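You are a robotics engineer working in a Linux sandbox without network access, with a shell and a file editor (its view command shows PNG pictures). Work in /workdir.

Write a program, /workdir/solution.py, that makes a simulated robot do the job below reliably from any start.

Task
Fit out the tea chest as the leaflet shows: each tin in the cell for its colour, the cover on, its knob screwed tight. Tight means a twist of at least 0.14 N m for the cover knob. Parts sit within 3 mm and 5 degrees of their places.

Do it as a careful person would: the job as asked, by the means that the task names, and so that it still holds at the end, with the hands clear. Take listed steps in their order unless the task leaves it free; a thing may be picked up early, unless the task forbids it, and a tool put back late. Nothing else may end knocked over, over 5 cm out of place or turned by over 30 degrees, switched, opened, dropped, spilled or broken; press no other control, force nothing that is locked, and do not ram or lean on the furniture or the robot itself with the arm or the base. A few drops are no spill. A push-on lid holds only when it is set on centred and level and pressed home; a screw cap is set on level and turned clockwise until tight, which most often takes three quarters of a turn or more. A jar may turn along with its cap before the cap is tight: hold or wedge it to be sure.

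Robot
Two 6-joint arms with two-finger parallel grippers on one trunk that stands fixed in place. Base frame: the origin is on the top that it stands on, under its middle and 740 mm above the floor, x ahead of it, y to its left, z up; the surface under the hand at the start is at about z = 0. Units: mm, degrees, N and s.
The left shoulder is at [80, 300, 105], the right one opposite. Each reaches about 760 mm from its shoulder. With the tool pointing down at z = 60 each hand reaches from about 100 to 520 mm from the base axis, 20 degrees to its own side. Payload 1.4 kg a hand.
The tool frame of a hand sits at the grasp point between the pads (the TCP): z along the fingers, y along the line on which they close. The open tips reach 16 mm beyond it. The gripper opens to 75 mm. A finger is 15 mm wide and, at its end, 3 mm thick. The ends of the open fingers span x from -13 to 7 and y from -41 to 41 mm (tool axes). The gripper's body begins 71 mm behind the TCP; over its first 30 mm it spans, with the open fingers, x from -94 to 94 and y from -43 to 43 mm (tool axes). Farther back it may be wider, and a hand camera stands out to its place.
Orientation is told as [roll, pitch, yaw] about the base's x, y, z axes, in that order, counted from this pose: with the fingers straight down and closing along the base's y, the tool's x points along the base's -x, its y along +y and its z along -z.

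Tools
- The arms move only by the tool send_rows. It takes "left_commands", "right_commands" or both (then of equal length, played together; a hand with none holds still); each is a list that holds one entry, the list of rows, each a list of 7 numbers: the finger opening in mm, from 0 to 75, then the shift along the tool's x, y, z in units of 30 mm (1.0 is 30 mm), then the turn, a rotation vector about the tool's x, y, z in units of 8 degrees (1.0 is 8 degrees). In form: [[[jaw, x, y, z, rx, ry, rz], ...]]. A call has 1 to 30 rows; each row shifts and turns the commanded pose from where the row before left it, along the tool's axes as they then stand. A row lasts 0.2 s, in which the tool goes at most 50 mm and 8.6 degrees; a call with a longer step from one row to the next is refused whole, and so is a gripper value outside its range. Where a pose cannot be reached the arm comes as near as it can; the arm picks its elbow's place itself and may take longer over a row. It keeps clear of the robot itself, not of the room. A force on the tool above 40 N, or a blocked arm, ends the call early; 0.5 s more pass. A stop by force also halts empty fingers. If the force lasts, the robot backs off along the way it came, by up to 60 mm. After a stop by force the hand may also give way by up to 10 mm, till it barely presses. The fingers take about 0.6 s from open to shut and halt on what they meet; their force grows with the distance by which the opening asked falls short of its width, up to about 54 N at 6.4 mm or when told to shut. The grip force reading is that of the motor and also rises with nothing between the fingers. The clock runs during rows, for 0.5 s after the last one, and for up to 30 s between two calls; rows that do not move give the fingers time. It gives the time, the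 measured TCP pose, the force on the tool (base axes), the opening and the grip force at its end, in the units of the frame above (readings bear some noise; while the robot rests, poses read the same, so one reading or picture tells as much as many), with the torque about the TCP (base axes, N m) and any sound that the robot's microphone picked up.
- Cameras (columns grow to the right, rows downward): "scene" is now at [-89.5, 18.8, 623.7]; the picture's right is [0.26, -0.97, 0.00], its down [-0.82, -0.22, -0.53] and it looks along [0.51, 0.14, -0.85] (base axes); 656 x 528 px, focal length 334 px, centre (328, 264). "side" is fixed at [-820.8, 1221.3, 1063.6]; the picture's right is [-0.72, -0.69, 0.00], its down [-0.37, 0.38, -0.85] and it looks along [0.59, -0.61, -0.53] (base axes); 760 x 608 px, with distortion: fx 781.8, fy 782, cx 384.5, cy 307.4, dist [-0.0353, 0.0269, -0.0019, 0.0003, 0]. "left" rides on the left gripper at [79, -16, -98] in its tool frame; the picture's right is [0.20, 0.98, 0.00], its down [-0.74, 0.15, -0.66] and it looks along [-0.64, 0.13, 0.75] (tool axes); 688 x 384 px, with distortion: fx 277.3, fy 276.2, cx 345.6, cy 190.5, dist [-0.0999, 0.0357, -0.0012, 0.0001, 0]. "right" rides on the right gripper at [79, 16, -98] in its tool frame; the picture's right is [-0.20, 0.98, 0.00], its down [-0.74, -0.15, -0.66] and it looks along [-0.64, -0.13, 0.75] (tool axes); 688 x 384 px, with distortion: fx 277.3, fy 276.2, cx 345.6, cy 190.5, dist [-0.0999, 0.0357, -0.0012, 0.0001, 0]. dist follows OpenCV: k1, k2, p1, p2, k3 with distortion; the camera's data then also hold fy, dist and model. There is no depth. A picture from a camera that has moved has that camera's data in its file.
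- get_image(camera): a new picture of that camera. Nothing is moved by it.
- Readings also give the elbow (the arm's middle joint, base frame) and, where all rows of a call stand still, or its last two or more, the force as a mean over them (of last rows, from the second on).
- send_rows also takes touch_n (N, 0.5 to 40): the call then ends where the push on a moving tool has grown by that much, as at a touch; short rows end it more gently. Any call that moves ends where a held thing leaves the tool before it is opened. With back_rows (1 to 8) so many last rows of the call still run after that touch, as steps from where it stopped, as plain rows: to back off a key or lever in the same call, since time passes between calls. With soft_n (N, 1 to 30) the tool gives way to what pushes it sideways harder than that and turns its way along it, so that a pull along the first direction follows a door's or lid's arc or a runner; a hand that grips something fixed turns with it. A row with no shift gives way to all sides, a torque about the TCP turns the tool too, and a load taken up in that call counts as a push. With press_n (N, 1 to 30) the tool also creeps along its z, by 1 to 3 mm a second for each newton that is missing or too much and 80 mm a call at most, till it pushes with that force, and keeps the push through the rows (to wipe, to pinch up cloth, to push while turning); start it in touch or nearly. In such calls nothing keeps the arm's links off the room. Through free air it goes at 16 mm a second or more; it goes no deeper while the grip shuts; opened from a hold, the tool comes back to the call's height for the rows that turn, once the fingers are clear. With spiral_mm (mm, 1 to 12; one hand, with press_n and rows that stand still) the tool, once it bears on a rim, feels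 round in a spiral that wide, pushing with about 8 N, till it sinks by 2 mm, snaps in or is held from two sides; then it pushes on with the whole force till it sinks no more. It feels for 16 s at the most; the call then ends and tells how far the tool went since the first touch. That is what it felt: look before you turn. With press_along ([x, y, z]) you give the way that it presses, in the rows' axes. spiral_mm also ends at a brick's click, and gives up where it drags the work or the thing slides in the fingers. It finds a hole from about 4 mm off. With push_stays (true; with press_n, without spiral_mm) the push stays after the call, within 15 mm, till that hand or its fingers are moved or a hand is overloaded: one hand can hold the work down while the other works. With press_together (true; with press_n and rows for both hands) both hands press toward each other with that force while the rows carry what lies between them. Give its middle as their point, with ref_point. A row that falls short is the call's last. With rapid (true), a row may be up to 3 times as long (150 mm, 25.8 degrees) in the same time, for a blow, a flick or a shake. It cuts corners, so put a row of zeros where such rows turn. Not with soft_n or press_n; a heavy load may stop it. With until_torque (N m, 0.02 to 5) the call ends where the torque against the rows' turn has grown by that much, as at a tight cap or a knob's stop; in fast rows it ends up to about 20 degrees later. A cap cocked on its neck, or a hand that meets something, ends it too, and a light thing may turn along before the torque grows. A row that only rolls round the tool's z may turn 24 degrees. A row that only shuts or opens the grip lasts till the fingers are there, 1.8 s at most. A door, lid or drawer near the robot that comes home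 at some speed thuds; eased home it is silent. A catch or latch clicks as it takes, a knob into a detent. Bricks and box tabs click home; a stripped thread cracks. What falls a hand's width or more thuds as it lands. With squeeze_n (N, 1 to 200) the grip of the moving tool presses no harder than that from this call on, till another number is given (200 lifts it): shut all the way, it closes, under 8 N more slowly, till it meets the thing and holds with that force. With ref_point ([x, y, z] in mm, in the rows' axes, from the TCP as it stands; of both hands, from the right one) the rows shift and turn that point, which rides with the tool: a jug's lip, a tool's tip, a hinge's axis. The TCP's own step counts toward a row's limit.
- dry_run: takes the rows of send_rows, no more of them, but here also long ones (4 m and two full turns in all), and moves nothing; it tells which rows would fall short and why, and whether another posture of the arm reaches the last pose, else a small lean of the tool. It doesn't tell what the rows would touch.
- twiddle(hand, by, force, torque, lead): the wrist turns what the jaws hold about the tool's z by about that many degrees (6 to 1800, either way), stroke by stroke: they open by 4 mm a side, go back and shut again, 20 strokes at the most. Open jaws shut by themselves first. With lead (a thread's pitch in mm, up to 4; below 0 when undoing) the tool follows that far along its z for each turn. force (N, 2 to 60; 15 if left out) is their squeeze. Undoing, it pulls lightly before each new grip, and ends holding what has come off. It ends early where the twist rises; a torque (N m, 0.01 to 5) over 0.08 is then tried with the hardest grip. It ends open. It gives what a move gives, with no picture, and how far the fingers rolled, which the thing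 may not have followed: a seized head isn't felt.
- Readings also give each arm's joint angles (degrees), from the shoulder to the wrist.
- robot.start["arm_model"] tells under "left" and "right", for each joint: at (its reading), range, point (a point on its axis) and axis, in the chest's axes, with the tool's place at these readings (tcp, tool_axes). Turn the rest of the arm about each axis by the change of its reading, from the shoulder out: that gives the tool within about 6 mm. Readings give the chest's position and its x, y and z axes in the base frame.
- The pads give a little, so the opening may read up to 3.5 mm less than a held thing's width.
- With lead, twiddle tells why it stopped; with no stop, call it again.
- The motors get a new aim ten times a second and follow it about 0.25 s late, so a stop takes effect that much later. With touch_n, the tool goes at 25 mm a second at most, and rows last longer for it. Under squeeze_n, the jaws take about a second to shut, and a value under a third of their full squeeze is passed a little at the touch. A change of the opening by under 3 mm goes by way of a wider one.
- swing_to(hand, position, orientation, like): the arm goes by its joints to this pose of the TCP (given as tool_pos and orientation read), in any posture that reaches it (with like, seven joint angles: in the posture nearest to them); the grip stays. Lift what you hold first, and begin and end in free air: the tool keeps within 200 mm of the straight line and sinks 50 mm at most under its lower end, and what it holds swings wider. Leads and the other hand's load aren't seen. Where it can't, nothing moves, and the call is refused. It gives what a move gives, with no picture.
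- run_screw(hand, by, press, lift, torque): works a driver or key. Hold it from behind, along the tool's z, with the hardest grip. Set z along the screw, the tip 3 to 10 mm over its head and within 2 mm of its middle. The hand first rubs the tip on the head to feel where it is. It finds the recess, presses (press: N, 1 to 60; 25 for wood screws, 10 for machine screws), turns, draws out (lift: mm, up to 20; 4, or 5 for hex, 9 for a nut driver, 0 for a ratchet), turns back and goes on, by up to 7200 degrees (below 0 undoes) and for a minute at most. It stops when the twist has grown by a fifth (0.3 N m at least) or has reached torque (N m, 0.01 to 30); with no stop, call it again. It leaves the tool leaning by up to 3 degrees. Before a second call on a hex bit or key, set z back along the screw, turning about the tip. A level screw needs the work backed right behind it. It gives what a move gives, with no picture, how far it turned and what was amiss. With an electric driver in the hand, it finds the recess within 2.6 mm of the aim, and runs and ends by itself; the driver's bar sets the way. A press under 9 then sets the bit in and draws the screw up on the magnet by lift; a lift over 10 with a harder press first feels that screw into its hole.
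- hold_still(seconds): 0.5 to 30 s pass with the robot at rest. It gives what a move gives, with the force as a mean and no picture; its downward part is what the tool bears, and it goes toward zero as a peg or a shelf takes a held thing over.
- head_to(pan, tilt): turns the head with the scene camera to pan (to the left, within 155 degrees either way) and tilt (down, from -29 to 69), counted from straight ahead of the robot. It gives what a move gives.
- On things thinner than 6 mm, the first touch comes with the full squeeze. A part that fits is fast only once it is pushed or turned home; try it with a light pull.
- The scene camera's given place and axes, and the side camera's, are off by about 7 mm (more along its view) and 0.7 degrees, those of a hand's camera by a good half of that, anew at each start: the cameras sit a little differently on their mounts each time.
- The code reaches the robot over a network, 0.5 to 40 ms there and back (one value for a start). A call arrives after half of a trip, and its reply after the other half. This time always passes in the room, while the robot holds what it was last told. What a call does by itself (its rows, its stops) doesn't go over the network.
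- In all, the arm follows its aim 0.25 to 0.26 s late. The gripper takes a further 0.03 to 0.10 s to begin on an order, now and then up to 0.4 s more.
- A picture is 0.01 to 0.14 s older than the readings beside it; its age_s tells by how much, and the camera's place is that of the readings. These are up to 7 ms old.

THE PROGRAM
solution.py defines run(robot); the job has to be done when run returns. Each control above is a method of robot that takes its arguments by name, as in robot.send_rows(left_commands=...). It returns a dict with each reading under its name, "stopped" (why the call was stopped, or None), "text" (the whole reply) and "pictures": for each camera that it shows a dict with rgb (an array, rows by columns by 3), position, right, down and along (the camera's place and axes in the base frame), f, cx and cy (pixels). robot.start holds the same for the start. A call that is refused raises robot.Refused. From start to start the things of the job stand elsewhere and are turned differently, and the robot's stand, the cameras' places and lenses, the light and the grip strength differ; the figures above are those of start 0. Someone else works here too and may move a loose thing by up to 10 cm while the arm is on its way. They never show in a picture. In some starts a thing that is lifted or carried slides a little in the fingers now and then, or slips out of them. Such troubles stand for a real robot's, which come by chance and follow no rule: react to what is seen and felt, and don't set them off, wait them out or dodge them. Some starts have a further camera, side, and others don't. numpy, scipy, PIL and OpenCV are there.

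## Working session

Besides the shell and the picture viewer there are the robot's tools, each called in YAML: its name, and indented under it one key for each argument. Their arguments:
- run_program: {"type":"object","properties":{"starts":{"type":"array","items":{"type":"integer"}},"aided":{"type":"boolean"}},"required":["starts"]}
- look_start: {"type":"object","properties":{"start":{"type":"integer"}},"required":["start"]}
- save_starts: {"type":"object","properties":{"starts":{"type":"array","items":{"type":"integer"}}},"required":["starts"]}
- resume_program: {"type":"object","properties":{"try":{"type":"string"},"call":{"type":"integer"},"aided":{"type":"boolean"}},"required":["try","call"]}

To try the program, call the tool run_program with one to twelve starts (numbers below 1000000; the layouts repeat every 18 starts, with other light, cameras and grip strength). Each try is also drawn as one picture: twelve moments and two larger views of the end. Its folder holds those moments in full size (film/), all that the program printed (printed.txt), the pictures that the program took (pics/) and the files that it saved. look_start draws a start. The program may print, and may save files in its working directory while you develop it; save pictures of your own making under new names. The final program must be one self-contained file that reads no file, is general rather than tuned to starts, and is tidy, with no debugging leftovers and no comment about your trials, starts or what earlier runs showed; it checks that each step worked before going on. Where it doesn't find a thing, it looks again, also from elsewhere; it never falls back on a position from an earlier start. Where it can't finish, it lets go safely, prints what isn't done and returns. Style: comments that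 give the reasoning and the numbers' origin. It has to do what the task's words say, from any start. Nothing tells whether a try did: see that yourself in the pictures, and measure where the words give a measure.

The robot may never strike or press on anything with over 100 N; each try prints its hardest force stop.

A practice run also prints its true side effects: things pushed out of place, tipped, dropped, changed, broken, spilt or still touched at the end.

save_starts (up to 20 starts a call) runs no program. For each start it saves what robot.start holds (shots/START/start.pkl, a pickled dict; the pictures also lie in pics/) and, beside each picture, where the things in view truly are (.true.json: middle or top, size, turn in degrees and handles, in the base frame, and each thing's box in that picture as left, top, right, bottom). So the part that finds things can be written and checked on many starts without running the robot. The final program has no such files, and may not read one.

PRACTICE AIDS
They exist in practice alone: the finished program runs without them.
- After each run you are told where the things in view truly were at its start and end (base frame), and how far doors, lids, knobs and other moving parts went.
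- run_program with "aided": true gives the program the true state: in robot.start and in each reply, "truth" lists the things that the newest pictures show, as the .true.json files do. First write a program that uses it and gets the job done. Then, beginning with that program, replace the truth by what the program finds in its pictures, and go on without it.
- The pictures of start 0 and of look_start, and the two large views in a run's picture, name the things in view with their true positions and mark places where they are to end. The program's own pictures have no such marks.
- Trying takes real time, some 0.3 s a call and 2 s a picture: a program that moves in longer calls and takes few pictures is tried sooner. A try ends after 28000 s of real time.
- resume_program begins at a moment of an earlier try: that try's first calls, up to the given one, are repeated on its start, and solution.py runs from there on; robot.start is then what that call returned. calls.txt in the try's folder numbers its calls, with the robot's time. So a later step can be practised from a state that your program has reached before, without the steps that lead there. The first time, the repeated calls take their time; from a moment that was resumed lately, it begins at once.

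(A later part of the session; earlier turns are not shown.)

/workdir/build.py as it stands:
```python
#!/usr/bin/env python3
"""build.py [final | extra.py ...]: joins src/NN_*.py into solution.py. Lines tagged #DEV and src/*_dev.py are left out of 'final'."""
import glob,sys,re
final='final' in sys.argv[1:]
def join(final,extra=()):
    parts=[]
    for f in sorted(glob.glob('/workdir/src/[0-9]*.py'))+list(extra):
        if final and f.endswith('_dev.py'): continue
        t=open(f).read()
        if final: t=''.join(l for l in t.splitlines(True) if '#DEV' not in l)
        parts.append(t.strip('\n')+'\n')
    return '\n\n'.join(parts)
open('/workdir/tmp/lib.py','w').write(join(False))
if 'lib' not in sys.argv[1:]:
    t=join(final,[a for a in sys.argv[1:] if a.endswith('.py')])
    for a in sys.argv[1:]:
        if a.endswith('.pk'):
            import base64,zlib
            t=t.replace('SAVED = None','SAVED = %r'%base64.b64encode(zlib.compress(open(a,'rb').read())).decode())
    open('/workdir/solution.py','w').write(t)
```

```bash
cd /workdir/tmp; cat p1a.txt p1b.txt; sleep 100; cat /tmp/bash_jobs.1000/f3df35385780/std* | tail -25
```

```text
0 215 l5:3 l5:4 l5:3 l5:3 l5:3 l5:3 l30:9 l10:3 l25:6 r5:12>156,-103,t0 l5:5 l5:5 l20:4 l10:3 91s
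1 115 l5:4 l5:4 l5:3 l5:3 r45:13 l5:4 r20:7 l15:4 r105:50>152,-59,t90 r30:12 r20:11 r40:14 l20:4 l10:4 148s
2 -185 r5:3 r15:7 r10:4 r5:4 r15:4 r0:3 r55:16 r5:3 r20:6 r55:25 r20:8 r20:8 r40:9 r10:3 70s
3 215 l5:3 l5:3 l5:3 l5:3 l40:12 l10:3 l10:3 l20:5 l5:3 l30:12 r40:14 l5:6 l25:5 l10:4 63s
4 15 l15:6 l5:4 l5:4 l10:4 r30:8 r15:5 r15:4 r10:3 l20:5 r15:11 r20:9 r20:9 l20:4 l15:4 75s
9 -85 r5:4 l10:6 l20:7 r25:9 r15:4 r10:3 r10:3 r5:3 r10:3 r20:9 r20:9 r20:9 l35:7 l30:7 76s
10 15 l15:6 l5:4 l5:4 l10:4 r30:7 r15:5 r25:6 r10:3 r25:6 r15:11 l10:8 r20:9 l20:4 l15:5 73s
11 -35 r15:5 l5:4 l10:4 l20:7 r20:5 r15:4 r10:3 r10:4 r55:31 r20:9 r20:9 r20:9 l25:5 r15:5 92s
12 65 l10:4 l5:4 l5:3 l5:4 r35:10 r30:8 r30:7 r10:4 r35:9 r20:11 r20:11 r20:9 l20:4 l15:4 64s
13 115 l10:3 l5:3 l5:3 l5:3 l35:11 l5:3 r20:7 r15:6 l5:3 l5:5 r30:12 r20:10 l30:6 l10:4 67s
14 15 l15:6 l5:3 l5:4 l10:4 r30:7 r20:7 r15:5 r5:3 r15:6 r15:11 r20:9 r20:9 l20:4 l15:4 67s
def run(robot):
    def steps(job):
        try:
            for p in job.parts:
                if p not in job.done:
                    job.fit(p)
        except Setback as e:
            note('NOT DONE', e)
        job.finish()
    drive(robot, steps)
```

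```bash
tail -n +16 /tmp/bash_jobs.1000/f3df35385780/stdout | grep -vE "^(9|1[0-4]) " | cut -c1-1500
```

```text
5 15 l20:5 l5:3 l5:4 l10:4 r30:8 l15:4 r10:5 r10:3 r90:23>196,-483,t90 r15:11 r0:16 r20:9 l25:5 l155:52>368,493,t179 172s
6 115 l10:3 l5:3 l5:3 l5:3 r45:14 r35:10 l15:4 l10:3 l35:9 r30:12 r20:11 r20:10 l20:4 l10:4 63s
7 15 l15:6 l5:4 l5:4 l10:4 r30:7 r20:5 r15:4 r10:4 r15:6 l10:8 l10:9 r10:15 l20:4 l15:4 57s
8 -85 r5:4 l10:4 l20:7 r25:9 r10:9 r10:4 r5:3 r90:23>196,-583,t90 r10:3 r120:41>152,-63,t90 r20:9 r15:11 l35:7 r15:4 176s
15 15 l15:6 l5:4 l5:4 l10:4 l5:5 r90:24>280,-483,t90 r15:4 r90:23>384,-475,t90 l5:4 r15:11 r20:9 r20:9 l20:4 l15:5 210s
16 115 l10:3 l10:5 l5:3 l5:3 r45:14 l10:4 r20:7 l15:4 r40:13 r30:12 r90:31>152,-59,t90 r20:10 l25:5 l10:4 121s
17 15 l20:6 l5:4 l5:4 l10:4 r25:12 r15:5 r15:4 r10:3 l5:3 r15:11 r20:9 r20:9 l20:5 l15:4 64s
[(np.float64(-1.0), 6, 36, np.float64(1.0)), (np.float64(-1.0), 6, 35, np.float64(1.0)), (np.float64(-0.98), 6, 34, np.float64(1.0)), (np.float64(-0.97), 6, 32, np.float64(1.0)), (np.float64(-0.94), 6, 31, np.float64(1.0)), (np.float64(-0.91), 5, 30, np.float64(1.0)), (np.float64(-0.87), 5, 28, np.float64(1.0)), (np.float64(-0.82), 5, 27, np.float64(1.0)), (np.float64(-0.77), 5, 26, np.float64(1.0)), (np.float64(-0.71), 4, 25, np.float64(1.0)), (np.float64(-0.26), 11, 34, np.int64(6)), (np.float64(-0.26), -11, 34, np.int64(6)), (np.float64(0.26), 11, -34, np.int64(6)), (np.float64(0.26), -11, -34, np.int64(6)), (np.float64(-0.34), 10, 35, np.int64(6)), (np.float64(-0.34), -10, 35, np.int64(6)), (np.float64(0.34), 10, -35, np.int64(6)), (np.float64(0.34), -10, -35, np.int64(6)), (np.float64(-0.42), 10, 36, np.int64(6)), (np.float64(-0.42), -10, 36, np.int64(6)), (np.float64(0.42), 10, -36, np.int64(6)), (np.float64(0.42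), -10, -36, np.int64(6)), (np.float64(-0.5), 10, 36, np.int64(6)), (np.float64(-0.5), -10, 36, np.int64(6)), (np.float64(0.5), 10, -36, np.int64(6)), (np.float64(0.5), -10, -36, np.int64(6)), (np.float64(-0.57), 9, 37, np.int64(6)), (np.float64(-0.57), -9, 37, np.int64(6)), (np.float64(0.57), 9, -37, np.int64(6)), (np.float64(0.57), -9, -37, np.int64(6)), (np.float64(-0.64), 8, 38, np.int64(6)), (np.float64(-0.64), -8, 38, np.int64(6)), (np.float64(0.64), 8, -38, np.int64(6)), (np.float64(0.64), -8, -38, np.int64(6)), (np.float64(-0.0), 0, 0, np.int64(10)), (np
```

```bash
cd /workdir && grep -h "plan knob" runs/026_start23/log.txt | cut -c1-150; grep -h "plan jasmine" runs/028_start19/log.txt | cut -c1-150; ./build.py tmp/e1.py; cat sm
```

```text
[567 894] plan knob 8 52.6 left (array([361., 523.,  16.]), array([ 0.,  0., -1.])) tilt 160 [  4.   0. -20.] [ 10. -10. 141.  67.  85.  14.] [-52.  2
[572 922] plan knob 1 66.1 right (array([ 423., -228.,   24.]), array([ 0.,  0., -1.])) tilt 140 [  7.   0. -18.] [ 68.  64.  42.  65.  49. 106.] [-15
[596 981] plan knob 21 41.9 right (array([161., -56.,  15.]), array([-0.1 ,  0.99,  0.  ])) tilt 135 [  8.   0. -18.] [-17.  21. 119.  39.  43.  93.] 
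[612 1027] plan knob 14 13.7 left home tilt 45 [-6.  0. 13.] [ 74.  -1. 139.  -4.  82.  -9.] [ 69.  18.  99.  57. 134. -97.]
[419 0] plan jasmine tin 1 60.8 right (array([ 425., -228.,   32.]), array([ 0.31, -0.95,  0.  ])) tilt 115 [-10.   0. -36.] [-10.  11. 128.  70.  84.
[424 606] plan jasmine tin 3 59.4 right (array([ 425., -228.,   32.]), array([-0.5 ,  0.87,  0.  ])) tilt 105 [-11.   0. -34.] [-19.   7. 131.  70.  7
[440 658] plan jasmine tin 46 16.7 left home tilt 45 [ 1.  0. 27.] [57. 52. 59. 21. 89. -2.] [ 58.  -9. 142.  41. 136. -94.]
#!/bin/bash
# sm run : short account of a batch
for d in /workdir/runs/$1*; do echo "== $(basename $d): $(grep -s CHECKPOINT $d/log.txt | grep -v 'held\|recover' | tail -1 | cut -d' ' -f1,2,4,5)"
grep -sE "SETBACK|TRUTH|REPLY|Error|Setback:|Missing:|Refused|confirm.*False|NOT DONE" $d/log.txt | sed 's/  */ /g; s/\.0\b//g; s/; the commanded pose is now the measured one//; s/REPLY send_rows stopped.*heard/heard/; s/, .stopped in.*//' | cut -c1-${W:-150} | head -${H:-14}; done
```

run_program:
  starts: [22,37,41,44,52,56]
  aided: true

```text
start 22: the program ran to its end; ended at 434 s after 269 calls; force stops 0; side effects: none; picture: runs/030_start22/film.png
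truly, at the start (base frame, mm): long divider middle [478.0, 15.0, 27.0], turned -90.0 degrees; short divider middle [248.0, 315.0, 27.0], turned -90.0 degrees; short divider middle [293.0, 315.0, 27.0], turned -90.0 degrees; short divider middle [338.0, 315.0, 27.0], turned -90.0 degrees; breakfast tea tin middle [252.0, -454.0, 35.0], turned 116.0 degrees; ginger tea tin middle [248.0, -205.0, 43.0], turned -147.0 degrees; lemon tea tin middle [262.0, -359.0, 43.0], turned -37.0 degrees; mint tea tin middle [73.0, -116.0, 35.0], turned -175.0 degrees; jasmine tea tin middle [174.0, -160.0, 35.0], turned -28.0 degrees; earl grey tea tin middle [491.0, -151.0, 43.0], turned 75.0 degrees; berry tea tin middle [466.0, -349.0, 43.0], turned 16.0 degrees; assam tea tin middle [353.0, -267.0, 43.0], turned -106.0 degrees; chest cover middle [443.0, 307.0, 56.0], turned -90.0 degrees; cover knob middle [159.0, -116.0, 16.0], turned 15.0 degrees; prep board middle [363.0, 15.0, 11.0], turned -90.0 degrees; tea chest middle [338.0, 15.0, 33.0], turned -90.0 degrees
truly, at the end (base frame, mm): long divider middle [338.0, 15.0, 37.0], turned -90.0 degrees; short divider middle [248.0, 315.0, 27.0], turned -90.0 degrees; short divider middle [338.0, 71.0, 37.0], turned 180.0 degrees; short divider middle [338.0, 315.0, 27.0], turned -90.0 degrees; breakfast tea tin middle [252.0, -454.0, 35.0], turned 116.0 degrees; ginger tea tin middle [248.0, -205.0, 43.0], turned -147.0 degrees; lemon tea tin middle [262.0, -359.0, 43.0], turned -37.0 degrees; mint tea tin middle [73.0, -116.0, 35.0], turned -175.0 degrees; jasmine tea tin middle [174.0, -160.0, 35.0], turned -28.0 degrees; earl grey tea tin middle [491.0, -151.0, 43.0], turned 75.0 degrees; berry tea tin middle [466.0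, -349.0, 43.0], turned 16.0 degrees; assam tea tin middle [353.0, -267.0, 43.0], turned -106.0 degrees; chest cover middle [420.0, 278.0, 56.0], turned -91.0 degrees; cover knob middle [159.0, -116.0, 16.0], turned 15.0 degrees; tea chest middle [338.0, 15.0, 33.0], turned -90.0 degrees; prep board middle [363.0, 15.0, 11.0], turned -90.0 degrees

start 37: the program ran to its end; ended at 1483 s after 939 calls; force stops 0; side effects: none; picture: runs/030_start37/film.png
truly, at the start (base frame, mm): long divider middle [478.0, 115.0, 27.0], turned -90.0 degrees; short divider middle [248.0, 415.0, 27.0], turned -90.0 degrees; short divider middle [293.0, 415.0, 27.0], turned -90.0 degrees; short divider middle [338.0, 415.0, 27.0], turned -90.0 degrees; breakfast tea tin middle [450.0, -247.0, 43.0], turned 13.0 degrees; ginger tea tin middle [185.0, 255.0, 40.0], turned -68.0 degrees; lemon tea tin middle [364.0, -136.0, 43.0], turned 100.0 degrees; mint tea tin middle [182.0, -133.0, 39.0], turned -102.0 degrees; jasmine tea tin middle [150.0, -319.0, 24.0], turned -82.0 degrees; earl grey tea tin middle [364.0, -377.0, 35.0], turned -32.0 degrees; berry tea tin middle [286.0, -241.0, 43.0], turned 87.0 degrees; assam tea tin middle [620.0, -171.0, 35.0], turned 86.0 degrees; chest cover middle [443.0, 407.0, 56.0], turned -90.0 degrees; cover knob middle [218.0, 53.0, 24.0], turned 63.0 degrees; sugar pot lid middle [255.0, 867.0, 15.0], turned -90.0 degrees; sugar pot middle [155.0, 867.0, 26.0], turned -125.0 degrees
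truly, at the end (base frame, mm): long divider middle [338.0, 115.0, 37.0], turned -90.0 degrees; short divider middle [338.0, 58.0, 37.0], turned 180.0 degrees; short divider middle [338.0, 170.0, 37.0], turned 180.0 degrees; short divider middle [338.0, 115.0, 37.0], turned -180.0 degrees; breakfast tea tin middle [366.0, 198.0, 53.0], turned 44.0 degrees; ginger tea tin middle [365.0, 143.0, 53.0], turned 155.0 degrees; lemon tea tin middle [365.0, 86.0, 53.0], turned 160.0 degrees; mint tea tin middle [366.0, 31.0, 53.0], turned -171.0 degrees; jasmine tea tin middle [311.0, 198.0, 53.0], turned 116.0 degrees; earl grey tea tin middle [310.0, 141.0, 53.0], turned -4.0 degrees; berry tea tin middle [310.0, 86.0, 53.0], turned 148.0 degrees; assam tea tin middle [309.0, 30.0, 53.0], turned 123.0 degrees; chest cover middle [338.0, 115.0, 66.0], turned -90.0 degrees; cover knob middle [250.0, 160.0, 21.0], turned 158.0 degrees; tea chest middle [338.0, 115.0, 33.0], turned -90.0 degrees; prep board middle [363.0, 115.0, 11.0], turned -90.0 degrees
  return _methods._mean(a, axis=axis, dtype=dtype,
  ret = ret.dtype.type(ret / rcount)

start 41: the program ran to its end; ended at 1300 s after 738 calls; force stops 0; side effects: none; picture: runs/030_start41/film.png
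truly, at the start (base frame, mm): long divider middle [478.0, 15.0, 27.0], turned -90.0 degrees; short divider middle [248.0, 315.0, 27.0], turned -90.0 degrees; short divider middle [293.0, 315.0, 27.0], turned -90.0 degrees; short divider middle [338.0, 315.0, 27.0], turned -90.0 degrees; breakfast tea tin middle [372.0, -159.0, 43.0], turned -110.0 degrees; ginger tea tin middle [211.0, -121.0, 43.0], turned 80.0 degrees; lemon tea tin middle [116.0, -191.0, 35.0], turned -79.0 degrees; mint tea tin middle [256.0, -260.0, 43.0], turned -163.0 degrees; jasmine tea tin middle [268.0, -469.0, 24.0], turned -176.0 degrees; earl grey tea tin middle [481.0, -293.0, 43.0], turned 93.0 degrees; berry tea tin middle [156.0, -290.0, 35.0], turned -123.0 degrees; assam tea tin middle [453.0, -366.0, 43.0], turned -68.0 degrees; chest cover middle [519.0, 369.0, 56.0], turned -35.0 degrees; cover knob middle [132.0, 262.0, 16.0], turned 150.0 degrees; prep board middle [363.0, 15.0, 11.0], turned -90.0 degrees; tea chest middle [338.0, 15.0, 33.0], turned -90.0 degrees
truly, at the end (base frame, mm): long divider middle [338.0, 15.0, 37.0], turned -90.0 degrees; short divider middle [338.0, -40.0, 37.0], turned 180.0 degrees; short divider middle [338.0, 16.0, 37.0], turned 180.0 degrees; short divider middle [338.0, 71.0, 37.0], turned 180.0 degrees; breakfast tea tin middle [366.0, 100.0, 53.0], turned 149.0 degrees; ginger tea tin middle [366.0, 43.0, 53.0], turned 95.0 degrees; lemon tea tin middle [366.0, -13.0, 53.0], turned 178.0 degrees; mint tea tin middle [365.0, -68.0, 53.0], turned -68.0 degrees; jasmine tea tin middle [310.0, 99.0, 53.0], turned -87.0 degrees; earl grey tea tin middle [310.0, 43.0, 53.0], turned 91.0 degrees; berry tea tin middle [309.0, -11.0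, 53.0], turned 35.0 degrees; assam tea tin middle [310.0, -67.0, 53.0], turned -91.0 degrees; chest cover middle [338.0, 16.0, 66.0], turned -91.0 degrees; cover knob middle [338.0, 16.0, 117.0], turned 22.0 degrees; tea chest middle [338.0, 15.0, 33.0], turned -90.0 degrees; prep board middle [363.0, 15.0, 11.0], turned -90.0 degrees

start 44: the program ran to its end; ended at 1570 s after 1015 calls; force stops 0; side effects: none; picture: runs/030_start44/film.png
truly, at the start (base frame, mm): long divider middle [478.0, -85.0, 27.0], turned -90.0 degrees; short divider middle [248.0, 215.0, 27.0], turned -90.0 degrees; short divider middle [293.0, 215.0, 27.0], turned -90.0 degrees; short divider middle [338.0, 215.0, 27.0], turned -90.0 degrees; breakfast tea tin middle [156.0, -296.0, 35.0], turned 164.0 degrees; ginger tea tin middle [461.0, -277.0, 43.0], turned -85.0 degrees; lemon tea tin middle [352.0, -374.0, 43.0], turned -53.0 degrees; mint tea tin middle [368.0, -567.0, 24.0], turned -180.0 degrees; jasmine tea tin middle [182.0, -94.0, 39.0], turned -121.0 degrees; earl grey tea tin middle [567.0, -400.0, 24.0], turned -93.0 degrees; berry tea tin middle [445.0, -487.0, 43.0], turned 173.0 degrees; assam tea tin middle [122.0, -195.0, 35.0], turned 104.0 degrees; chest cover middle [534.0, 248.0, 55.0], turned 4.0 degrees; cover knob middle [205.0, 108.0, 24.0], turned -156.0 degrees; prep board middle [363.0, -85.0, 11.0], turned -90.0 degrees; tea chest middle [338.0, -85.0, 33.0], turned -90.0 degrees
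truly, at the end (base frame, mm): long divider middle [337.0, -86.0, 37.0], turned -90.0 degrees; short divider middle [337.0, -86.0, 37.0], turned 0.0 degrees; short divider middle [337.0, -29.0, 37.0], turned 0.0 degrees; short divider middle [336.0, -142.0, 37.0], turned 180.0 degrees; breakfast tea tin middle [365.0, -1.0, 53.0], turned 118.0 degrees; ginger tea tin middle [364.0, -59.0, 53.0], turned -10.0 degrees; lemon tea tin middle [365.0, -113.0, 53.0], turned 27.0 degrees; mint tea tin middle [364.0, -170.0, 53.0], turned -16.0 degrees; jasmine tea tin middle [309.0, -2.0, 53.0], turned 128.0 degrees; earl grey tea tin middle [309.0, -59.0, 53.0], turned 65.0 degrees; berry tea tin middle [309.0, -115.0, 53.0], turned -109.0 degrees; assam tea tin middle [308.0, -170.0, 53.0], turned 127.0 degrees; chest cover middle [336.0, -87.0, 66.0], turned -90.0 degrees; cover knob middle [336.0, -87.0, 117.0], turned 143.0 degrees; tea chest middle [337.0, -86.0, 33.0], turned -90.0 degrees; prep board middle [363.0, -85.0, 11.0], turned -90.0 degrees

start 52: the program ran to its end; ended at 1220 s after 731 calls; force stops 0; side effects: none; picture: runs/030_start52/film.png
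truly, at the start (base frame, mm): long divider middle [478.0, 115.0, 27.0], turned -90.0 degrees; short divider middle [248.0, 415.0, 27.0], turned -90.0 degrees; short divider middle [293.0, 415.0, 27.0], turned -90.0 degrees; short divider middle [338.0, 415.0, 27.0], turned -90.0 degrees; breakfast tea tin middle [243.0, -367.0, 35.0], turned -14.0 degrees; ginger tea tin middle [91.0, -100.0, 35.0], turned 4.0 degrees; lemon tea tin middle [357.0, -150.0, 43.0], turned 20.0 degrees; mint tea tin middle [185.0, -125.0, 40.0], turned -101.0 degrees; jasmine tea tin middle [379.0, -265.0, 43.0], turned -89.0 degrees; earl grey tea tin middle [261.0, -241.0, 43.0], turned -46.0 degrees; berry tea tin middle [150.0, -4.0, 24.0], turned 84.0 degrees; assam tea tin middle [341.0, -379.0, 35.0], turned -171.0 degrees; chest cover middle [502.0, 444.0, 56.0], turned 161.0 degrees; cover knob middle [75.0, 143.0, 16.0], turned 21.0 degrees; sugar pot middle [155.0, 867.0, 26.0], turned -125.0 degrees; sugar pot lid middle [255.0, 867.0, 15.0], turned -90.0 degrees
truly, at the end (base frame, mm): long divider middle [337.0, 116.0, 37.0], turned -90.0 degrees; short divider middle [338.0, 171.0, 37.0], turned 180.0 degrees; short divider middle [338.0, 116.0, 37.0], turned 180.0 degrees; short divider middle [338.0, 60.0, 37.0], turned -180.0 degrees; breakfast tea tin middle [365.0, 199.0, 53.0], turned -143.0 degrees; ginger tea tin middle [364.0, 144.0, 53.0], turned -31.0 degrees; lemon tea tin middle [367.0, 89.0, 53.0], turned 173.0 degrees; mint tea tin middle [366.0, 33.0, 53.0], turned -161.0 degrees; jasmine tea tin middle [311.0, 199.0, 53.0], turned -5.0 degrees; earl grey tea tin middle [309.0, 144.0, 53.0], turned 22.0 degrees; berry tea tin middle [309.0,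 89.0, 53.0], turned 17.0 degrees; assam tea tin middle [309.0, 31.0, 53.0], turned -33.0 degrees; chest cover middle [338.0, 116.0, 66.0], turned 89.0 degrees; cover knob middle [338.0, 116.0, 117.0], turned 27.0 degrees; tea chest middle [338.0, 116.0, 33.0], turned -90.0 degrees; prep board middle [363.0, 115.0, 11.0], turned -90.0 degrees

start 56: the program ran to its end; ended at 1485 s after 913 calls; force stops 0; side effects: none; picture: runs/030_start56/film.png
truly, at the start (base frame, mm): long divider middle [478.0, -185.0, 27.0], turned -90.0 degrees; short divider middle [248.0, 115.0, 27.0], turned -90.0 degrees; short divider middle [293.0, 115.0, 27.0], turned -90.0 degrees; short divider middle [338.0, 115.0, 27.0], turned -90.0 degrees; breakfast tea tin middle [427.0, -544.0, 43.0], turned 105.0 degrees; ginger tea tin middle [215.0, -332.0, 43.0], turned -119.0 degrees; lemon tea tin middle [153.0, -605.0, 24.0], turned 88.0 degrees; mint tea tin middle [315.0, -571.0, 43.0], turned 118.0 degrees; jasmine tea tin middle [515.0, -482.0, 43.0], turned -5.0 degrees; earl grey tea tin middle [155.0, -512.0, 24.0], turned 89.0 degrees; berry tea tin middle [257.0, -413.0, 43.0], turned 38.0 degrees; assam tea tin middle [415.0, -453.0, 43.0], turned -27.0 degrees; chest cover middle [443.0, 107.0, 56.0], turned -90.0 degrees; cover knob middle [86.0, -91.0, 16.0], turned 54.0 degrees; sugar pot lid middle [255.0, 567.0, 15.0], turned -90.0 degrees; sugar pot middle [155.0, 567.0, 26.0], turned -125.0 degrees
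truly, at the end (base frame, mm): long divider middle [338.0, -185.0, 37.0], turned 90.0 degrees; short divider middle [338.0, -185.0, 37.0], turned -180.0 degrees; short divider middle [338.0, -130.0, 37.0], turned 180.0 degrees; short divider middle [338.0, -242.0, 37.0], turned 180.0 degrees; breakfast tea tin middle [365.0, -102.0, 53.0], turned -171.0 degrees; ginger tea tin middle [365.0, -158.0, 53.0], turned 5.0 degrees; lemon tea tin middle [365.0, -213.0, 53.0], turned 142.0 degrees; mint tea tin middle [364.0, -270.0, 53.0], turned 105.0 degrees; jasmine tea tin middle [310.0, -102.0, 53.0], turned 51.0 degrees; earl grey tea tin middle [309.0, -159.0, 53.0], turned -15.0 degrees; berry tea tin middle [310.0, -212.0, 53.0], turned 35.0 degrees; assam tea tin middle [309.0, -269.0, 53.0], turned -34.0 degrees; chest cover middle [338.0, -186.0, 66.0], turned -91.0 degrees; cover knob middle [338.0, -186.0, 117.0], turned 38.0 degrees; tea chest middle [338.0, -185.0, 33.0], turned -90.0 degrees; prep board middle [363.0, -185.0, 11.0], turned -90.0 degrees
```

```bash
cd /workdir && H=24 ./sm 030; grep -c CENTRE runs/030*/log.txt; ./lg 030_start22 "^.1[78][0-9] " 170 | head -50
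```

```text
== 030_start22: [186 314] short divider
[78 122] TRUTH moved chest cover [443, 307, 56] [420, 278, 56] -91 0
[186 314] SETBACK no hold brings the short divider 2 to its place [([248, 315, 27], -90, 0), ([338, 71, 37], 180, 0), ([338, 315, 27], -90, 0)]
[196 332] SETBACK no hold brings the short divider 2 to its place [([248, 315, 27], -90, 0), ([338, 71, 37], 180, 0), ([338, 315, 27], -90, 0)]
[205 344] SETBACK no hold brings the short divider 2 to its place [([248, 315, 27], -90, 0), ([338, 71, 37], 180, 0), ([338, 315, 27], -90, 0)]
[214 354] SETBACK no hold brings the short divider 2 to its place [([248, 315, 27], -90, 0), ([338, 71, 37], 180, 0), ([338, 315, 27], -90, 0)]
[223 363] SETBACK no hold brings the short divider 2 to its place [([248, 315, 27], -90, 0), ([338, 71, 37], 180, 0), ([338, 315, 27], -90, 0)]
[232 378] SETBACK no hold brings the short divider 2 to its place [([248, 315, 27], -90, 0), ([338, 71, 37], 180, 0), ([338, 315, 27], -90, 0)]
[241 392] SETBACK no hold brings the short divider 2 to its place [([248, 315, 27], -90, 0), ([338, 71, 37], 180, 0), ([338, 315, 27], -90, 0)]
[250 405] SETBACK no hold brings the short divider 2 to its place [([248, 315, 27], -90, 0), ([338, 71, 37], 180, 0), ([338, 315, 27], -90, 0)]
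[259 418] SETBACK no hold brings the short divider 2 to its place [([248, 315, 27], -90, 0), ([338, 71, 37], 180, 0), ([338, 315, 27], -90, 0)]
[268 430] SETBACK no hold brings the short divider 2 to its place [([248, 315, 27], -90, 0), ([338, 71, 37], 180, 0), ([338, 315, 27], -90, 0)]
[268 430] NOT DONE no hold brings the short divider 2 to its place
== 030_start37: [580 901] cover real
[600 931] confirm knob False [ 2.03 0.19 6.23 0.44 0.49 -0. ]
[603 934] confirm knob False [ 1.59 0.02 6.45 0.47 0.23 -0. ]
[606 936] confirm knob False [ 1.71 0.06 5.86 -0.6 0.66 0. ]
[609 940] confirm knob False [ 1.19 -1.82 5.51 -0.57 0.25 0. ]
[609 940] SETBACK the knob isn't where it was expected [([337, 114, 123], 70, 0)]
[629 999] SETBACK the knob isn't where it was expected [([337, 114, 123], 70, 0)]
[649 1037] SETBACK the knob isn't where it was expected [([337, 114, 123], 70, 0)]
[727 1127] SETBACK the knob doesn't go over the stud [([330, 111, 133], -81, 28)]
[768 1170] SETBACK the knob doesn't go over the stud [([338, 123, 125], 144, 28)]
[809 1208] SETBACK the knob doesn't go over the stud [([338, 123, 129], 142, 30)]
[834 1275] SETBACK the knob lies otherwise than it seemed [([337, 116, 123], 70, 0)]
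[848 1317] SETBACK the knob isn't where it was expected [([337, 116, 123], 70, 0)]
[914 1444] confirm knob False [0. 0. 0. 0. 0. 0.]
[917 1446] confirm knob False [0. 0. 0. 0. 0. 0.]
[920 1451] confirm knob False [0. 0. 0. 0. 0. 0.]
[923 1455] confirm knob False [0. 0. 0. 0. 0. 0.]
[923 1455] SETBACK the knob isn't where it was expected [([250, 160, 21], 158, 69)]
[938 1474] SETBACK no hold brings the knob to its place [([250, 160, 21], 158, 69)]
[938 1474] NOT DONE no hold brings the knob to its place
== 030_start41: [737 1298] knob real
[487 764] SETBACK the berry tin lies otherwise than it seemed [([156, -290, 35], -123, 0)]
== 030_start44: [800 1170] on stud
[24 34] TRUTH moved jasmine tea tin [182, -94, 39] [159, -18, 35] -86 0
[378 576] confirm mint tin False [0. 0. 0. 0. 0. 0.]
[381 579] confirm mint tin False [ 1.96 -2.86 -2.5 -3.35 -2.63 -0.08]
[396 605] REPLY send_rows stopped in row 2 (right hand): the held thing left the tool {'stopped in row 2 (right hand)': 'the held thing left the tool;
[396 605] SETBACK the jasmine tin isn't where it was expected [([146, 110, 24], -69, 90)]
[529 853] SETBACK the left arm doesn't come to its aim [([314, -61, 105], -95, 1)]
[566 886] SETBACK the left arm doesn't come to its aim [([312, -60, 62], -92, 0)]
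[871 1358] SETBACK the right arm doesn't come to its aim [([337, -86, 117], 143, 0)]
[895 1398] SETBACK the right arm doesn't come to its aim [([337, -86, 117], 143, 0)]
[915 1427] SETBACK the right arm doesn't come to its aim [([337, -86, 117], 143, 0)]
[935 1454] SETBACK the right arm doesn't come to its aim [([336, -87, 117], 143, 0)]
[955 1482] SETBACK the right arm doesn't come to its aim [([336, -87, 117], 143, 0)]
[975 1510] SETBACK the right arm doesn't come to its aim [([336, -86, 117], 143, 0)]
[995 1538] SETBACK the right arm doesn't come to its aim [([336, -87, 117], 143, 0)]
[998 1542] SETBACK something holds the right arm back [([336, -87, 117], 143, 0)]
[1010 1562] SETBACK something holds the right arm back [([336, -87, 117], 143, 0)]
[1013 1566] SETBACK something holds the right arm back [([336, -87, 117], 143, 0)]
[1013 1566] NOT DONE something holds the right arm back
== 030_start52: [730 1218] knob real
== 030_start56: [912 1482] knob real
[266 428] SETBACK the short divider 3 doesn't find its groove [([338, -185, 37], -180, 0), ([338, -129, 37], 180, 0), ([333, -242, 82], -180, 10)]
[348 527] TRUTH moved mint tea tin [315, -571, 43] [382, -546, 43] 106 0
[349 537] TRUTH moved mint tea tin [382, -546, 43] [399, -540, 43] 107 0
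[358 548] TRUTH moved earl grey tea tin [155, -512, 24] [164, -423, 24] -96 90
[358 552] heard': 'thud'
[358 552] SETBACK the lemon tin isn't where it was expected [([136, -649, 24], -107, 90)]
[359 552] TRUTH moved earl grey tea tin [164, -423, 24] [166, -396, 24] 84 90
[373 577] SETBACK the earl grey tin isn't where it was expected [([128, -677, 24], -107, 90)]
[419 646] SETBACK the mint tin isn't where it was expected [([399, -540, 43], 107, 0)]
[545 862] SETBACK the earl grey tin lies otherwise than it seemed [([273, 14, 32], 76, 90)]
runs/030_start22/log.txt:0
runs/030_start37/log.txt:1
runs/030_start41/log.txt:2
runs/030_start44/log.txt:1
runs/030_start52/log.txt:1
runs/030_start56/log.txt:3
[170 296] state [-0.5 -0.6 32.3 -0.9 58.1] F [-2.6 1.4 0.8]
[171 297] state [-0.1 0.5 32 0.3 57.] F [0.5 -3 -0.8]
[171 297] state [-0.1 0.5 32 0.3 57.] F [0.5 -3 -0.8]
[172 298] state [0.2 0.2 32.1 0.3 47.8] F [1.9 -1.7 -1.8]
[173 299] state [1.1 -0.1 31.6 -0.5 36.7] F [2.6 -2 -1.7]
[174 301] state [1.3 -0.9 32.2 1.1 33.4] F [0.2 -0.9 -0.3]
[175 302] state [1.1 -0.1 32.1 -1.3 31.7] F [0.7 -1.1 -0.1]
[176 303] state [1.3 -1.3 32.1 0.6 29.7] F [1.5 -1.2 -1.2]
[177 305] state [1.6 -0.3 31.8 0.1 27.2] F [1 -0.7 -1.1]
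[177 305] state [1.6 -0.3 31.8 0.1 27.2] F [1 -0.7 -1.1]
[177 305] state [1.6 -0.3 31.8 0.1 27.2] F [1 -0.7 -1.1]
[178 306] state [0 -1.2 20.5 -0.8 19.9] F [-2.5 1.8 1.]
[179 307] state [0.1 -0.4 11.4 -0.1 11.6] F [-0.2 -0.8 1.]
[180 308] state [0.2 -0.3 1.1 0.1 1.3] F [0.3 0.2 0.8]
[181 309] state [-0 -0.1 -0.3 0.5 0.1] F [0.2 0.1 7.1]
[181 309] state [-0 -0.1 -0.3 0.5 0.1] F [0.2 0.1 7.1]
[181 309] state [-0 -0.1 -0.3 0.5 0.1] F [0.2 0.1 7.1]
[186 314] chest [-1.3 0.23 -1.23 0.07 0.04 -0.08] 250 0.95 [0.06 0.06 0.08 0.07 0.07 0.04]
[186 314] refit short divider 1 [0 0.2 -0 -0 -0 -0.1] 18 merit 0.43 share 1.00 exposed 0.17 lines 0 [1.]
[186 314] CHECKPOINT short divider 1 real 466 cpu 115 mem 378
[186 314] plan short divider 2 0 inf
[186 314] SETBACK no hold brings the short divider 2 to its place [([248.0, 315.0, 27.0], -90.0, 0), ([338.0, 71.0, 37.0], 180.0, 0), ([338.0, 315.0, 27.0], -90.0, 0)]
[187 316] CHECKPOINT recover real 467 cpu 115 mem 378
[196 332] spot short divider 2 ('0.82', ([340., 306., 27.]), ([-0., 0., 1.]))
[196 332] plan short divider 2 0 inf
[196 332] SETBACK no hold brings the short divider 2 to its place [([248.0, 315.0, 27.0], -90.0, 0), ([338.0, 71.0, 37.0], 180.0, 0), ([338.0, 315.0, 27.0], -90.0, 0)]
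[196 332] CHECKPOINT recover real 478 cpu 117 mem 378
[205 344] spot short divider 2 ('0.79', ([340., 305., 27.]), ([0., 0., 1.]))
[205 344] plan short divider 2 0 inf
[205 344] SETBACK no hold brings the short divider 2 to its place [([248.0, 315.0, 27.0], -90.0, 0), ([338.0, 71.0, 37.0], 180.0, 0), ([338.0, 315.0, 27.0], -90.0, 0)]
[205 344] CHECKPOINT recover real 487 cpu 118 mem 378
[214 354] spot short divider 2 ('0.80', ([340., 306., 27.]), ([-0 , 0.01, 1.]))
[214 354] plan short divider 2 0 inf
[214 354] SETBACK no hold brings the short divider 2 to its place [([248.0, 315.0, 27.0], -90.0, 0), ([338.0, 71.0, 37.0], 180.0, 0), ([338.0, 315.0, 27.0], -90.0, 0)]
[214 354] CHECKPOINT recover real 495 cpu 119 mem 378
[223 363] spot short divider 2 ('0.79', ([340., 306., 27.]), ([-0., 0., 1.]))
[223 363] plan short divider 2 0 inf
[223 363] SETBACK no hold brings the short divider 2 to its place [([248.0, 315.0, 27.0], -90.0, 0), ([338.0, 71.0, 37.0], 180.0, 0), ([338.0, 315.0, 27.0], -90.0, 0)]
[223 363] CHECKPOINT recover real 502 cpu 121 mem 378
[232 378] spot short divider 2 ('0.78', ([339., 306., 26.]), ([-0.01, 0.01, 1.]))
[232 378] plan short divider 2 0 inf
[232 378] SETBACK no hold brings the short divider 2 to its place [([248.0, 315.0, 27.0], -90.0, 0), ([338.0, 71.0, 37.0], 180.0, 0), ([338.0, 315.0, 27.0], -90.0, 0)]
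[232 378] CHECKPOINT recover real 512 cpu 122 mem 378
[241 392] spot short divider 2 ('0.80', ([340., 305., 26.]), ([-0.01, 0.01, 1.]))
[241 392] plan short divider 2 0 inf
[241 392] SETBACK no hold brings the short divider 2 to its place [([248.0, 315.0, 27.0], -90.0, 0), ([338.0, 71.0, 37.0], 180.0, 0), ([338.0, 315.0, 27.0], -90.0, 0)]
[241 392] CHECKPOINT recover real 521 cpu 124 mem 378
[250 405] spot short divider 2 ('0.81', ([340., 306., 27.]), ([0., 0., 1.]))
[250 405] plan short divider 2 0 inf
[250 405] SETBACK no hold brings the short divider 2 to its place [([248.0, 315.0, 27.0], -90.0, 0), ([338.0, 71.0, 37.0], 180.0, 0), ([338.0, 315.0, 27.0], -90.0, 0)]
```

```bash
cd /workdir && ./lg 030_start37 "^.55[0-9] " 190 | head -42;  C=3 S=0.66 ./pv 030_start37 580 592 600 603 606 609 2>&1 | tail -1; ls runs/030_start37/v5[789]* runs/030_start37/v6[0-3]* | xargs -n1 basename | tr '\n' ' '
```

```text
[551 857] chest [0.4 0.92 -0.49 -0.15 -0.27 0.2] 225 0.89 [0.06 0.09 0.12 0.08 0.06 0.04]
[551 857] refit breakfast tin [0 0.1 0.5 0.4 0.2 -0.] 63 merit 0.89 share 0.89 exposed 0.53 lines 18 [0.89]
[551 857] refit ginger tin [0.5 0.1 -0.2 0.2 -0.8 0.] 101 merit 0.95 share 0.95 exposed 0.79 lines 22 [0.95]
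[551 857] refit lemon tin [0.3 0.3 -0.4 0.1 -0.3 0.] 95 merit 0.83 share 0.83 exposed 0.88 lines 11 [0.83]
[551 857] refit mint tin [0.1 -0 0.1 -0.2 0.1 0.] 41 merit 0.76 share 0.93 exposed 0.33 lines 10 [0.93]
[551 857] refit jasmine tin [0.3 0 -0.1 0.1 -0.1 0.] 37 merit 0.70 share 0.88 exposed 0.32 lines 5 [0.88]
[551 857] refit earl grey tin [-0.1 0.2 0.3 0.2 0.1 -0.] 79 merit 0.72 share 0.72 exposed 0.84 lines 9 [0.72]
[551 857] refit berry tin [0.1 0.2 -0.1 0.1 -0 0.] 70 merit 0.97 share 0.97 exposed 1.00 lines 15 [0.97]
[551 857] refit assam tin [-2.2 -2.8 0.1 -0.2 0.1 0.] 2 merit 0.03 share 1.00 exposed 0.02 lines 0 [1.]
[554 863] chest [0.35 -1.77 -1.09 -0.12 -0.36 0.08] 212 0.89 [0.07 0.17 0.14 0.08 0.08 0.03]
[554 863] refit breakfast tin [0.5 -0 -0.2 -0.6 0 0.] 94 merit 0.98 share 0.98 exposed 0.74 lines 18 [0.98]
[554 863] refit ginger tin [-0.4 -0.3 -0.3 -0.3 0 0.] 83 merit 0.97 share 0.97 exposed 0.65 lines 20 [0.97]
[554 863] refit lemon tin [-0.3 -0.3 -0.1 -0.3 0.1 0.] 53 merit 0.85 share 0.85 exposed 0.47 lines 9 [0.85]
[554 863] refit mint tin [-0 -0.1 0.1 0 -0 0.] 23 merit 0.43 share 0.82 exposed 0.21 lines 4 [0.82]
[554 863] refit jasmine tin [-0.1 0 0.1 0.1 0.3 -0.] 30 merit 0.57 share 1.00 exposed 0.23 lines 6 [1.]
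[554 863] refit earl grey tin [-0.1 -0.1 0.3 -0.6 0.2 0.] 101 merit 0.94 share 0.94 exposed 0.80 lines 20 [0.94]
[554 863] refit berry tin [-0.2 0.3 0.4 0.1 0.1 0.] 74 merit 0.89 share 0.89 exposed 0.62 lines 17 [0.89]
[554 863] refit assam tin [0.3 0.2 0.7 -0.2 0.1 0.] 66 merit 0.82 share 0.82 exposed 0.60 lines 12 [0.82]
[557 869] chest [-0.44 2.36 -0.77 0.02 -0.36 0.02] 186 0.89 [0.07 0.17 0.16 0.09 0.06 0.04]
[557 869] refit breakfast tin [-0.1 0 0.3 0.4 0.1 -0.] 65 merit 0.79 share 0.81 exposed 0.60 lines 14 [0.81]
[557 869] refit ginger tin [-0.6 -0.2 0.4 0.2 0.1 -0.] 67 merit 0.85 share 0.89 exposed 0.55 lines 15 [0.89]
[557 869] refit lemon tin [-0.2 -0 0.5 0.3 -0.1 0.] 89 merit 0.85 share 0.95 exposed 0.71 lines 24 [0.95]
[557 869] refit mint tin [0.1 0.2 -0.1 -0 0.1 0.] 40 merit 0.76 share 0.98 exposed 0.31 lines 8 [0.98]
[557 869] refit jasmine tin [0.3 0.4 0.1 0.2 -0.1 0.] 28 merit 0.52 share 0.74 exposed 0.28 lines 2 [0.74]
[557 869] refit earl grey tin [0.3 0.3 0.3 0.4 0.1 -0.] 69 merit 0.82 share 0.82 exposed 0.63 lines 13 [0.82]
[557 869] refit berry tin [-0 0.4 0.3 0.9 0.1 -0.] 103 merit 0.87 share 0.87 exposed 0.89 lines 19 [0.87]
[557 869] refit assam tin [0.2 0.1 -0 -0 0 0.] 15 merit 0.31 share 0.88 exposed 0.20 lines 3 [0.88]
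[557 869] plan cover 145 3.6 left home tilt 15 [-1 0 101.] [-15 21 82 62 84 -35.] [36 7 97 58 95 15.]
[561 876] refit cover [1.6 -0 0.5 -0.1 -0 0.1] 139 merit 0.95 share 0.95 exposed 0.65 lines 0 [0.95]
[562 877] settled 0 [-0.25 0.79 -2.25] [0.26 0.16 0.03]
[563 879] at hold [0.3 -0.8 0.6 -0 0.1 0.1] 30.0
[564 880] gripped 4.9 [-0.4 0.5 0.2 -0.1 -0.1 -0.]
[565 881] CHECKPOINT held cover real 1049 cpu 282 mem 379
[568 888] load cover [-0.49 0.36 -0.1 -0.06 0.16 -0.02] 139 0.97 [0.1 0.04 0.08 0.03 0.04 0.06] w 4.9
[568 888] chest [0.51 -0.95 -0.57 0.01 -0.01 -0.06] 159 0.91 [0.17 0.07 0.13 0.08 0.12 0.06]
[569 889] settled 0 [-1.15 -0.4 0.85] [-0.18 -0.08 -0.08]
[572 891] load cover [0.06 0 -0.02 0.02 -0.01 -0.02] 84 0.94 [0.14 0.05 0.11 0.03 0.06 0.09] w 4.9
[572 891] chest [-0.5 -0.3 -0.33 0.02 -0.01 -0.] 167 0.91 [0.16 0.06 0.09 0.06 0.1 0.05]
[573 892] settled 0 [0.33 -0.03 -0.15] [0.12 -0.05 0.08]
[574 894] cover [0.38 0.03 27.93 -0.07 0.11 -0.06] [1.7 -1.3 -1.9]
[575 896] cover [1.21 -1.23 -0.75 -0.69 -0.84 -0.07] [2 -0.5 6.2]
[580 901] chest [0.64 0.83 -0.67 0.12 -0.21 0.05] 153 0.89 [0.14 0.06 0.08 0.06 0.09 0.05]
v572.pkl v580.pkl v584.pkl v591.pkl v600.pkl v603.pkl v606.pkl v609.pkl v612.pkl v615.pkl v618.pkl v621.pkl v624.pkl v629.pkl v633.pkl v636.pkl v639.pkl 
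```

```bash
cd /workdir && ./lg 030_start37 "^.580 " 190 | head -36;  C=2 ./pv 030_start37 580 591 600 629
```

```text
[580 901] chest [0.64 0.83 -0.67 0.12 -0.21 0.05] 153 0.89 [0.14 0.06 0.08 0.06 0.09 0.05]
[580 901] refit cover [2.2 -1.8 -3.2 -0.2 -0.1 -0.] 42 merit 0.46 share 0.78 exposed 0.24 lines 0 [0.78]
[580 901] CHECKPOINT cover real 1065 cpu 284 mem 379
[580 901] plan knob 40 3.9 left home tilt 5 [-1 0 16.] [73 5 119 53 98 -90.] [45 6 97 72 96 -109.]
[584 912] refit knob [-0.5 -0.6 -0 -0.4 1.2 0.] 58 merit 0.94 share 0.94 exposed 1.00 lines 0 [0.92 0.94 0.68 0.67]
[585 913] settled 0 [-0.38 -1.18 -1.06] [0.02 0.2 0.03]
[586 915] at hold [-0.2 -0.4 -0.7 -0.3 -0.1 0.1] 56.0
[587 916] gripped 28.4 [-0.1 -0.2 1 0.2 -0.1 -0.]
[588 917] CHECKPOINT held knob real 1078 cpu 288 mem 379
[591 921] load knob [0.54 -0.29 0.78 0.32 0.66 0.] 33 0.92 [0.21 0.12 0.37 0.6 0.53 0.2] w 28.4
[591 921] refit cover [-3.9 -0.1 0 0 -0.4 -0.] 34 merit 0.36 share 0.92 exposed 0.16 lines 0 [0.92]
[593 923] settled 1 [-0.52 -0.17 0.16] [0.32 -0.15 -0.22]
[594 926] knob [2.36 0.1 9.44 -0.41 -1.27 -0.47] [2.1 -4.3 8.6]
[600 931] refit knob [2 0.2 6.2 0.4 0.5 -0.] 56 merit 0.88 share 0.88 exposed 1.00 lines 0 [0.88]
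[600 931] confirm knob False [2.03 0.19 6.23 0.44 0.49 -0.]
[603 934] refit knob [1.6 0 6.5 0.5 0.2 -0.] 48 merit 0.83 share 0.83 exposed 1.00 lines 0 [0.83]
[603 934] confirm knob False [1.59 0.02 6.45 0.47 0.23 -0.]
[606 936] refit knob [1.7 0.1 5.9 -0.6 0.7 0.] 63 merit 0.95 share 0.95 exposed 1.00 lines 0 [0.95]
[606 936] confirm knob False [1.71 0.06 5.86 -0.6 0.66 0.]
[609 940] refit knob [1.2 -1.8 5.5 -0.6 0.2 0.] 54 merit 0.77 share 0.77 exposed 1.00 lines 0 [0.77]
[609 940] confirm knob False [1.19 -1.82 5.51 -0.57 0.25 0.]
[609 940] SETBACK the knob isn't where it was expected [([337.0, 114.0, 123.0], 70.0, 0)]
[609 940] CHECKPOINT recover real 1097 cpu 290 mem 379
[618 951] spot knob ('0.23', ([351., 204., 129.]), ([0.08, -0.84, -0.54]))
[624 962] spot knob ('0.51', ([344., 163., 119.]), ([0.25, -0.51, -0.82]))
[624 962] plan knob 27 31.9 right (([388., -129., 23.]), ([-0.81, 0.59, 0.])) tilt 105 [-9 0 5.] [55 29 75 35 69 -42.] [18 35 84 68 80 51.]
[629 999] refit knob [8.2 -2.5 6.1 1.4 -5.8 0.1] 31 merit 0.43 share 0.43 exposed 1.00 lines 0 [0.43 0.27]
[629 999] SETBACK the knob isn't where it was expected [([337.0, 114.0, 123.0], 70.0, 0)]
[629 999] CHECKPOINT recover real 1166 cpu 327 mem 379
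[639 1015] spot knob ('0.54', ([333., 125., 131.]), ([0.85, -0.5 , -0.17]))
[645 1024] spot knob ('0.64', ([333., 124., 130.]), ([0.88, -0.45, -0.13]))
[645 1024] plan knob 35 21.4 right home tilt 55 [7 0 12.] [39 47 55 66 41 61.] [71 34 68 54 144 64.]
[649 1037] refit knob [-1.6 0.2 0.5 -3.5 -0.6 -0.] 27 merit 0.44 share 0.44 exposed 1.00 lines 0 [0.44 0.35]
[649 1037] SETBACK the knob isn't where it was expected [([337.0, 114.0, 123.0], 70.0, 0)]
[649 1037] CHECKPOINT recover real 1199 cpu 341 mem 379
[659 1052] spot knob ('0.61', ([338., 121., 137.]), ([0.11, -0.02, -0.99]))
```

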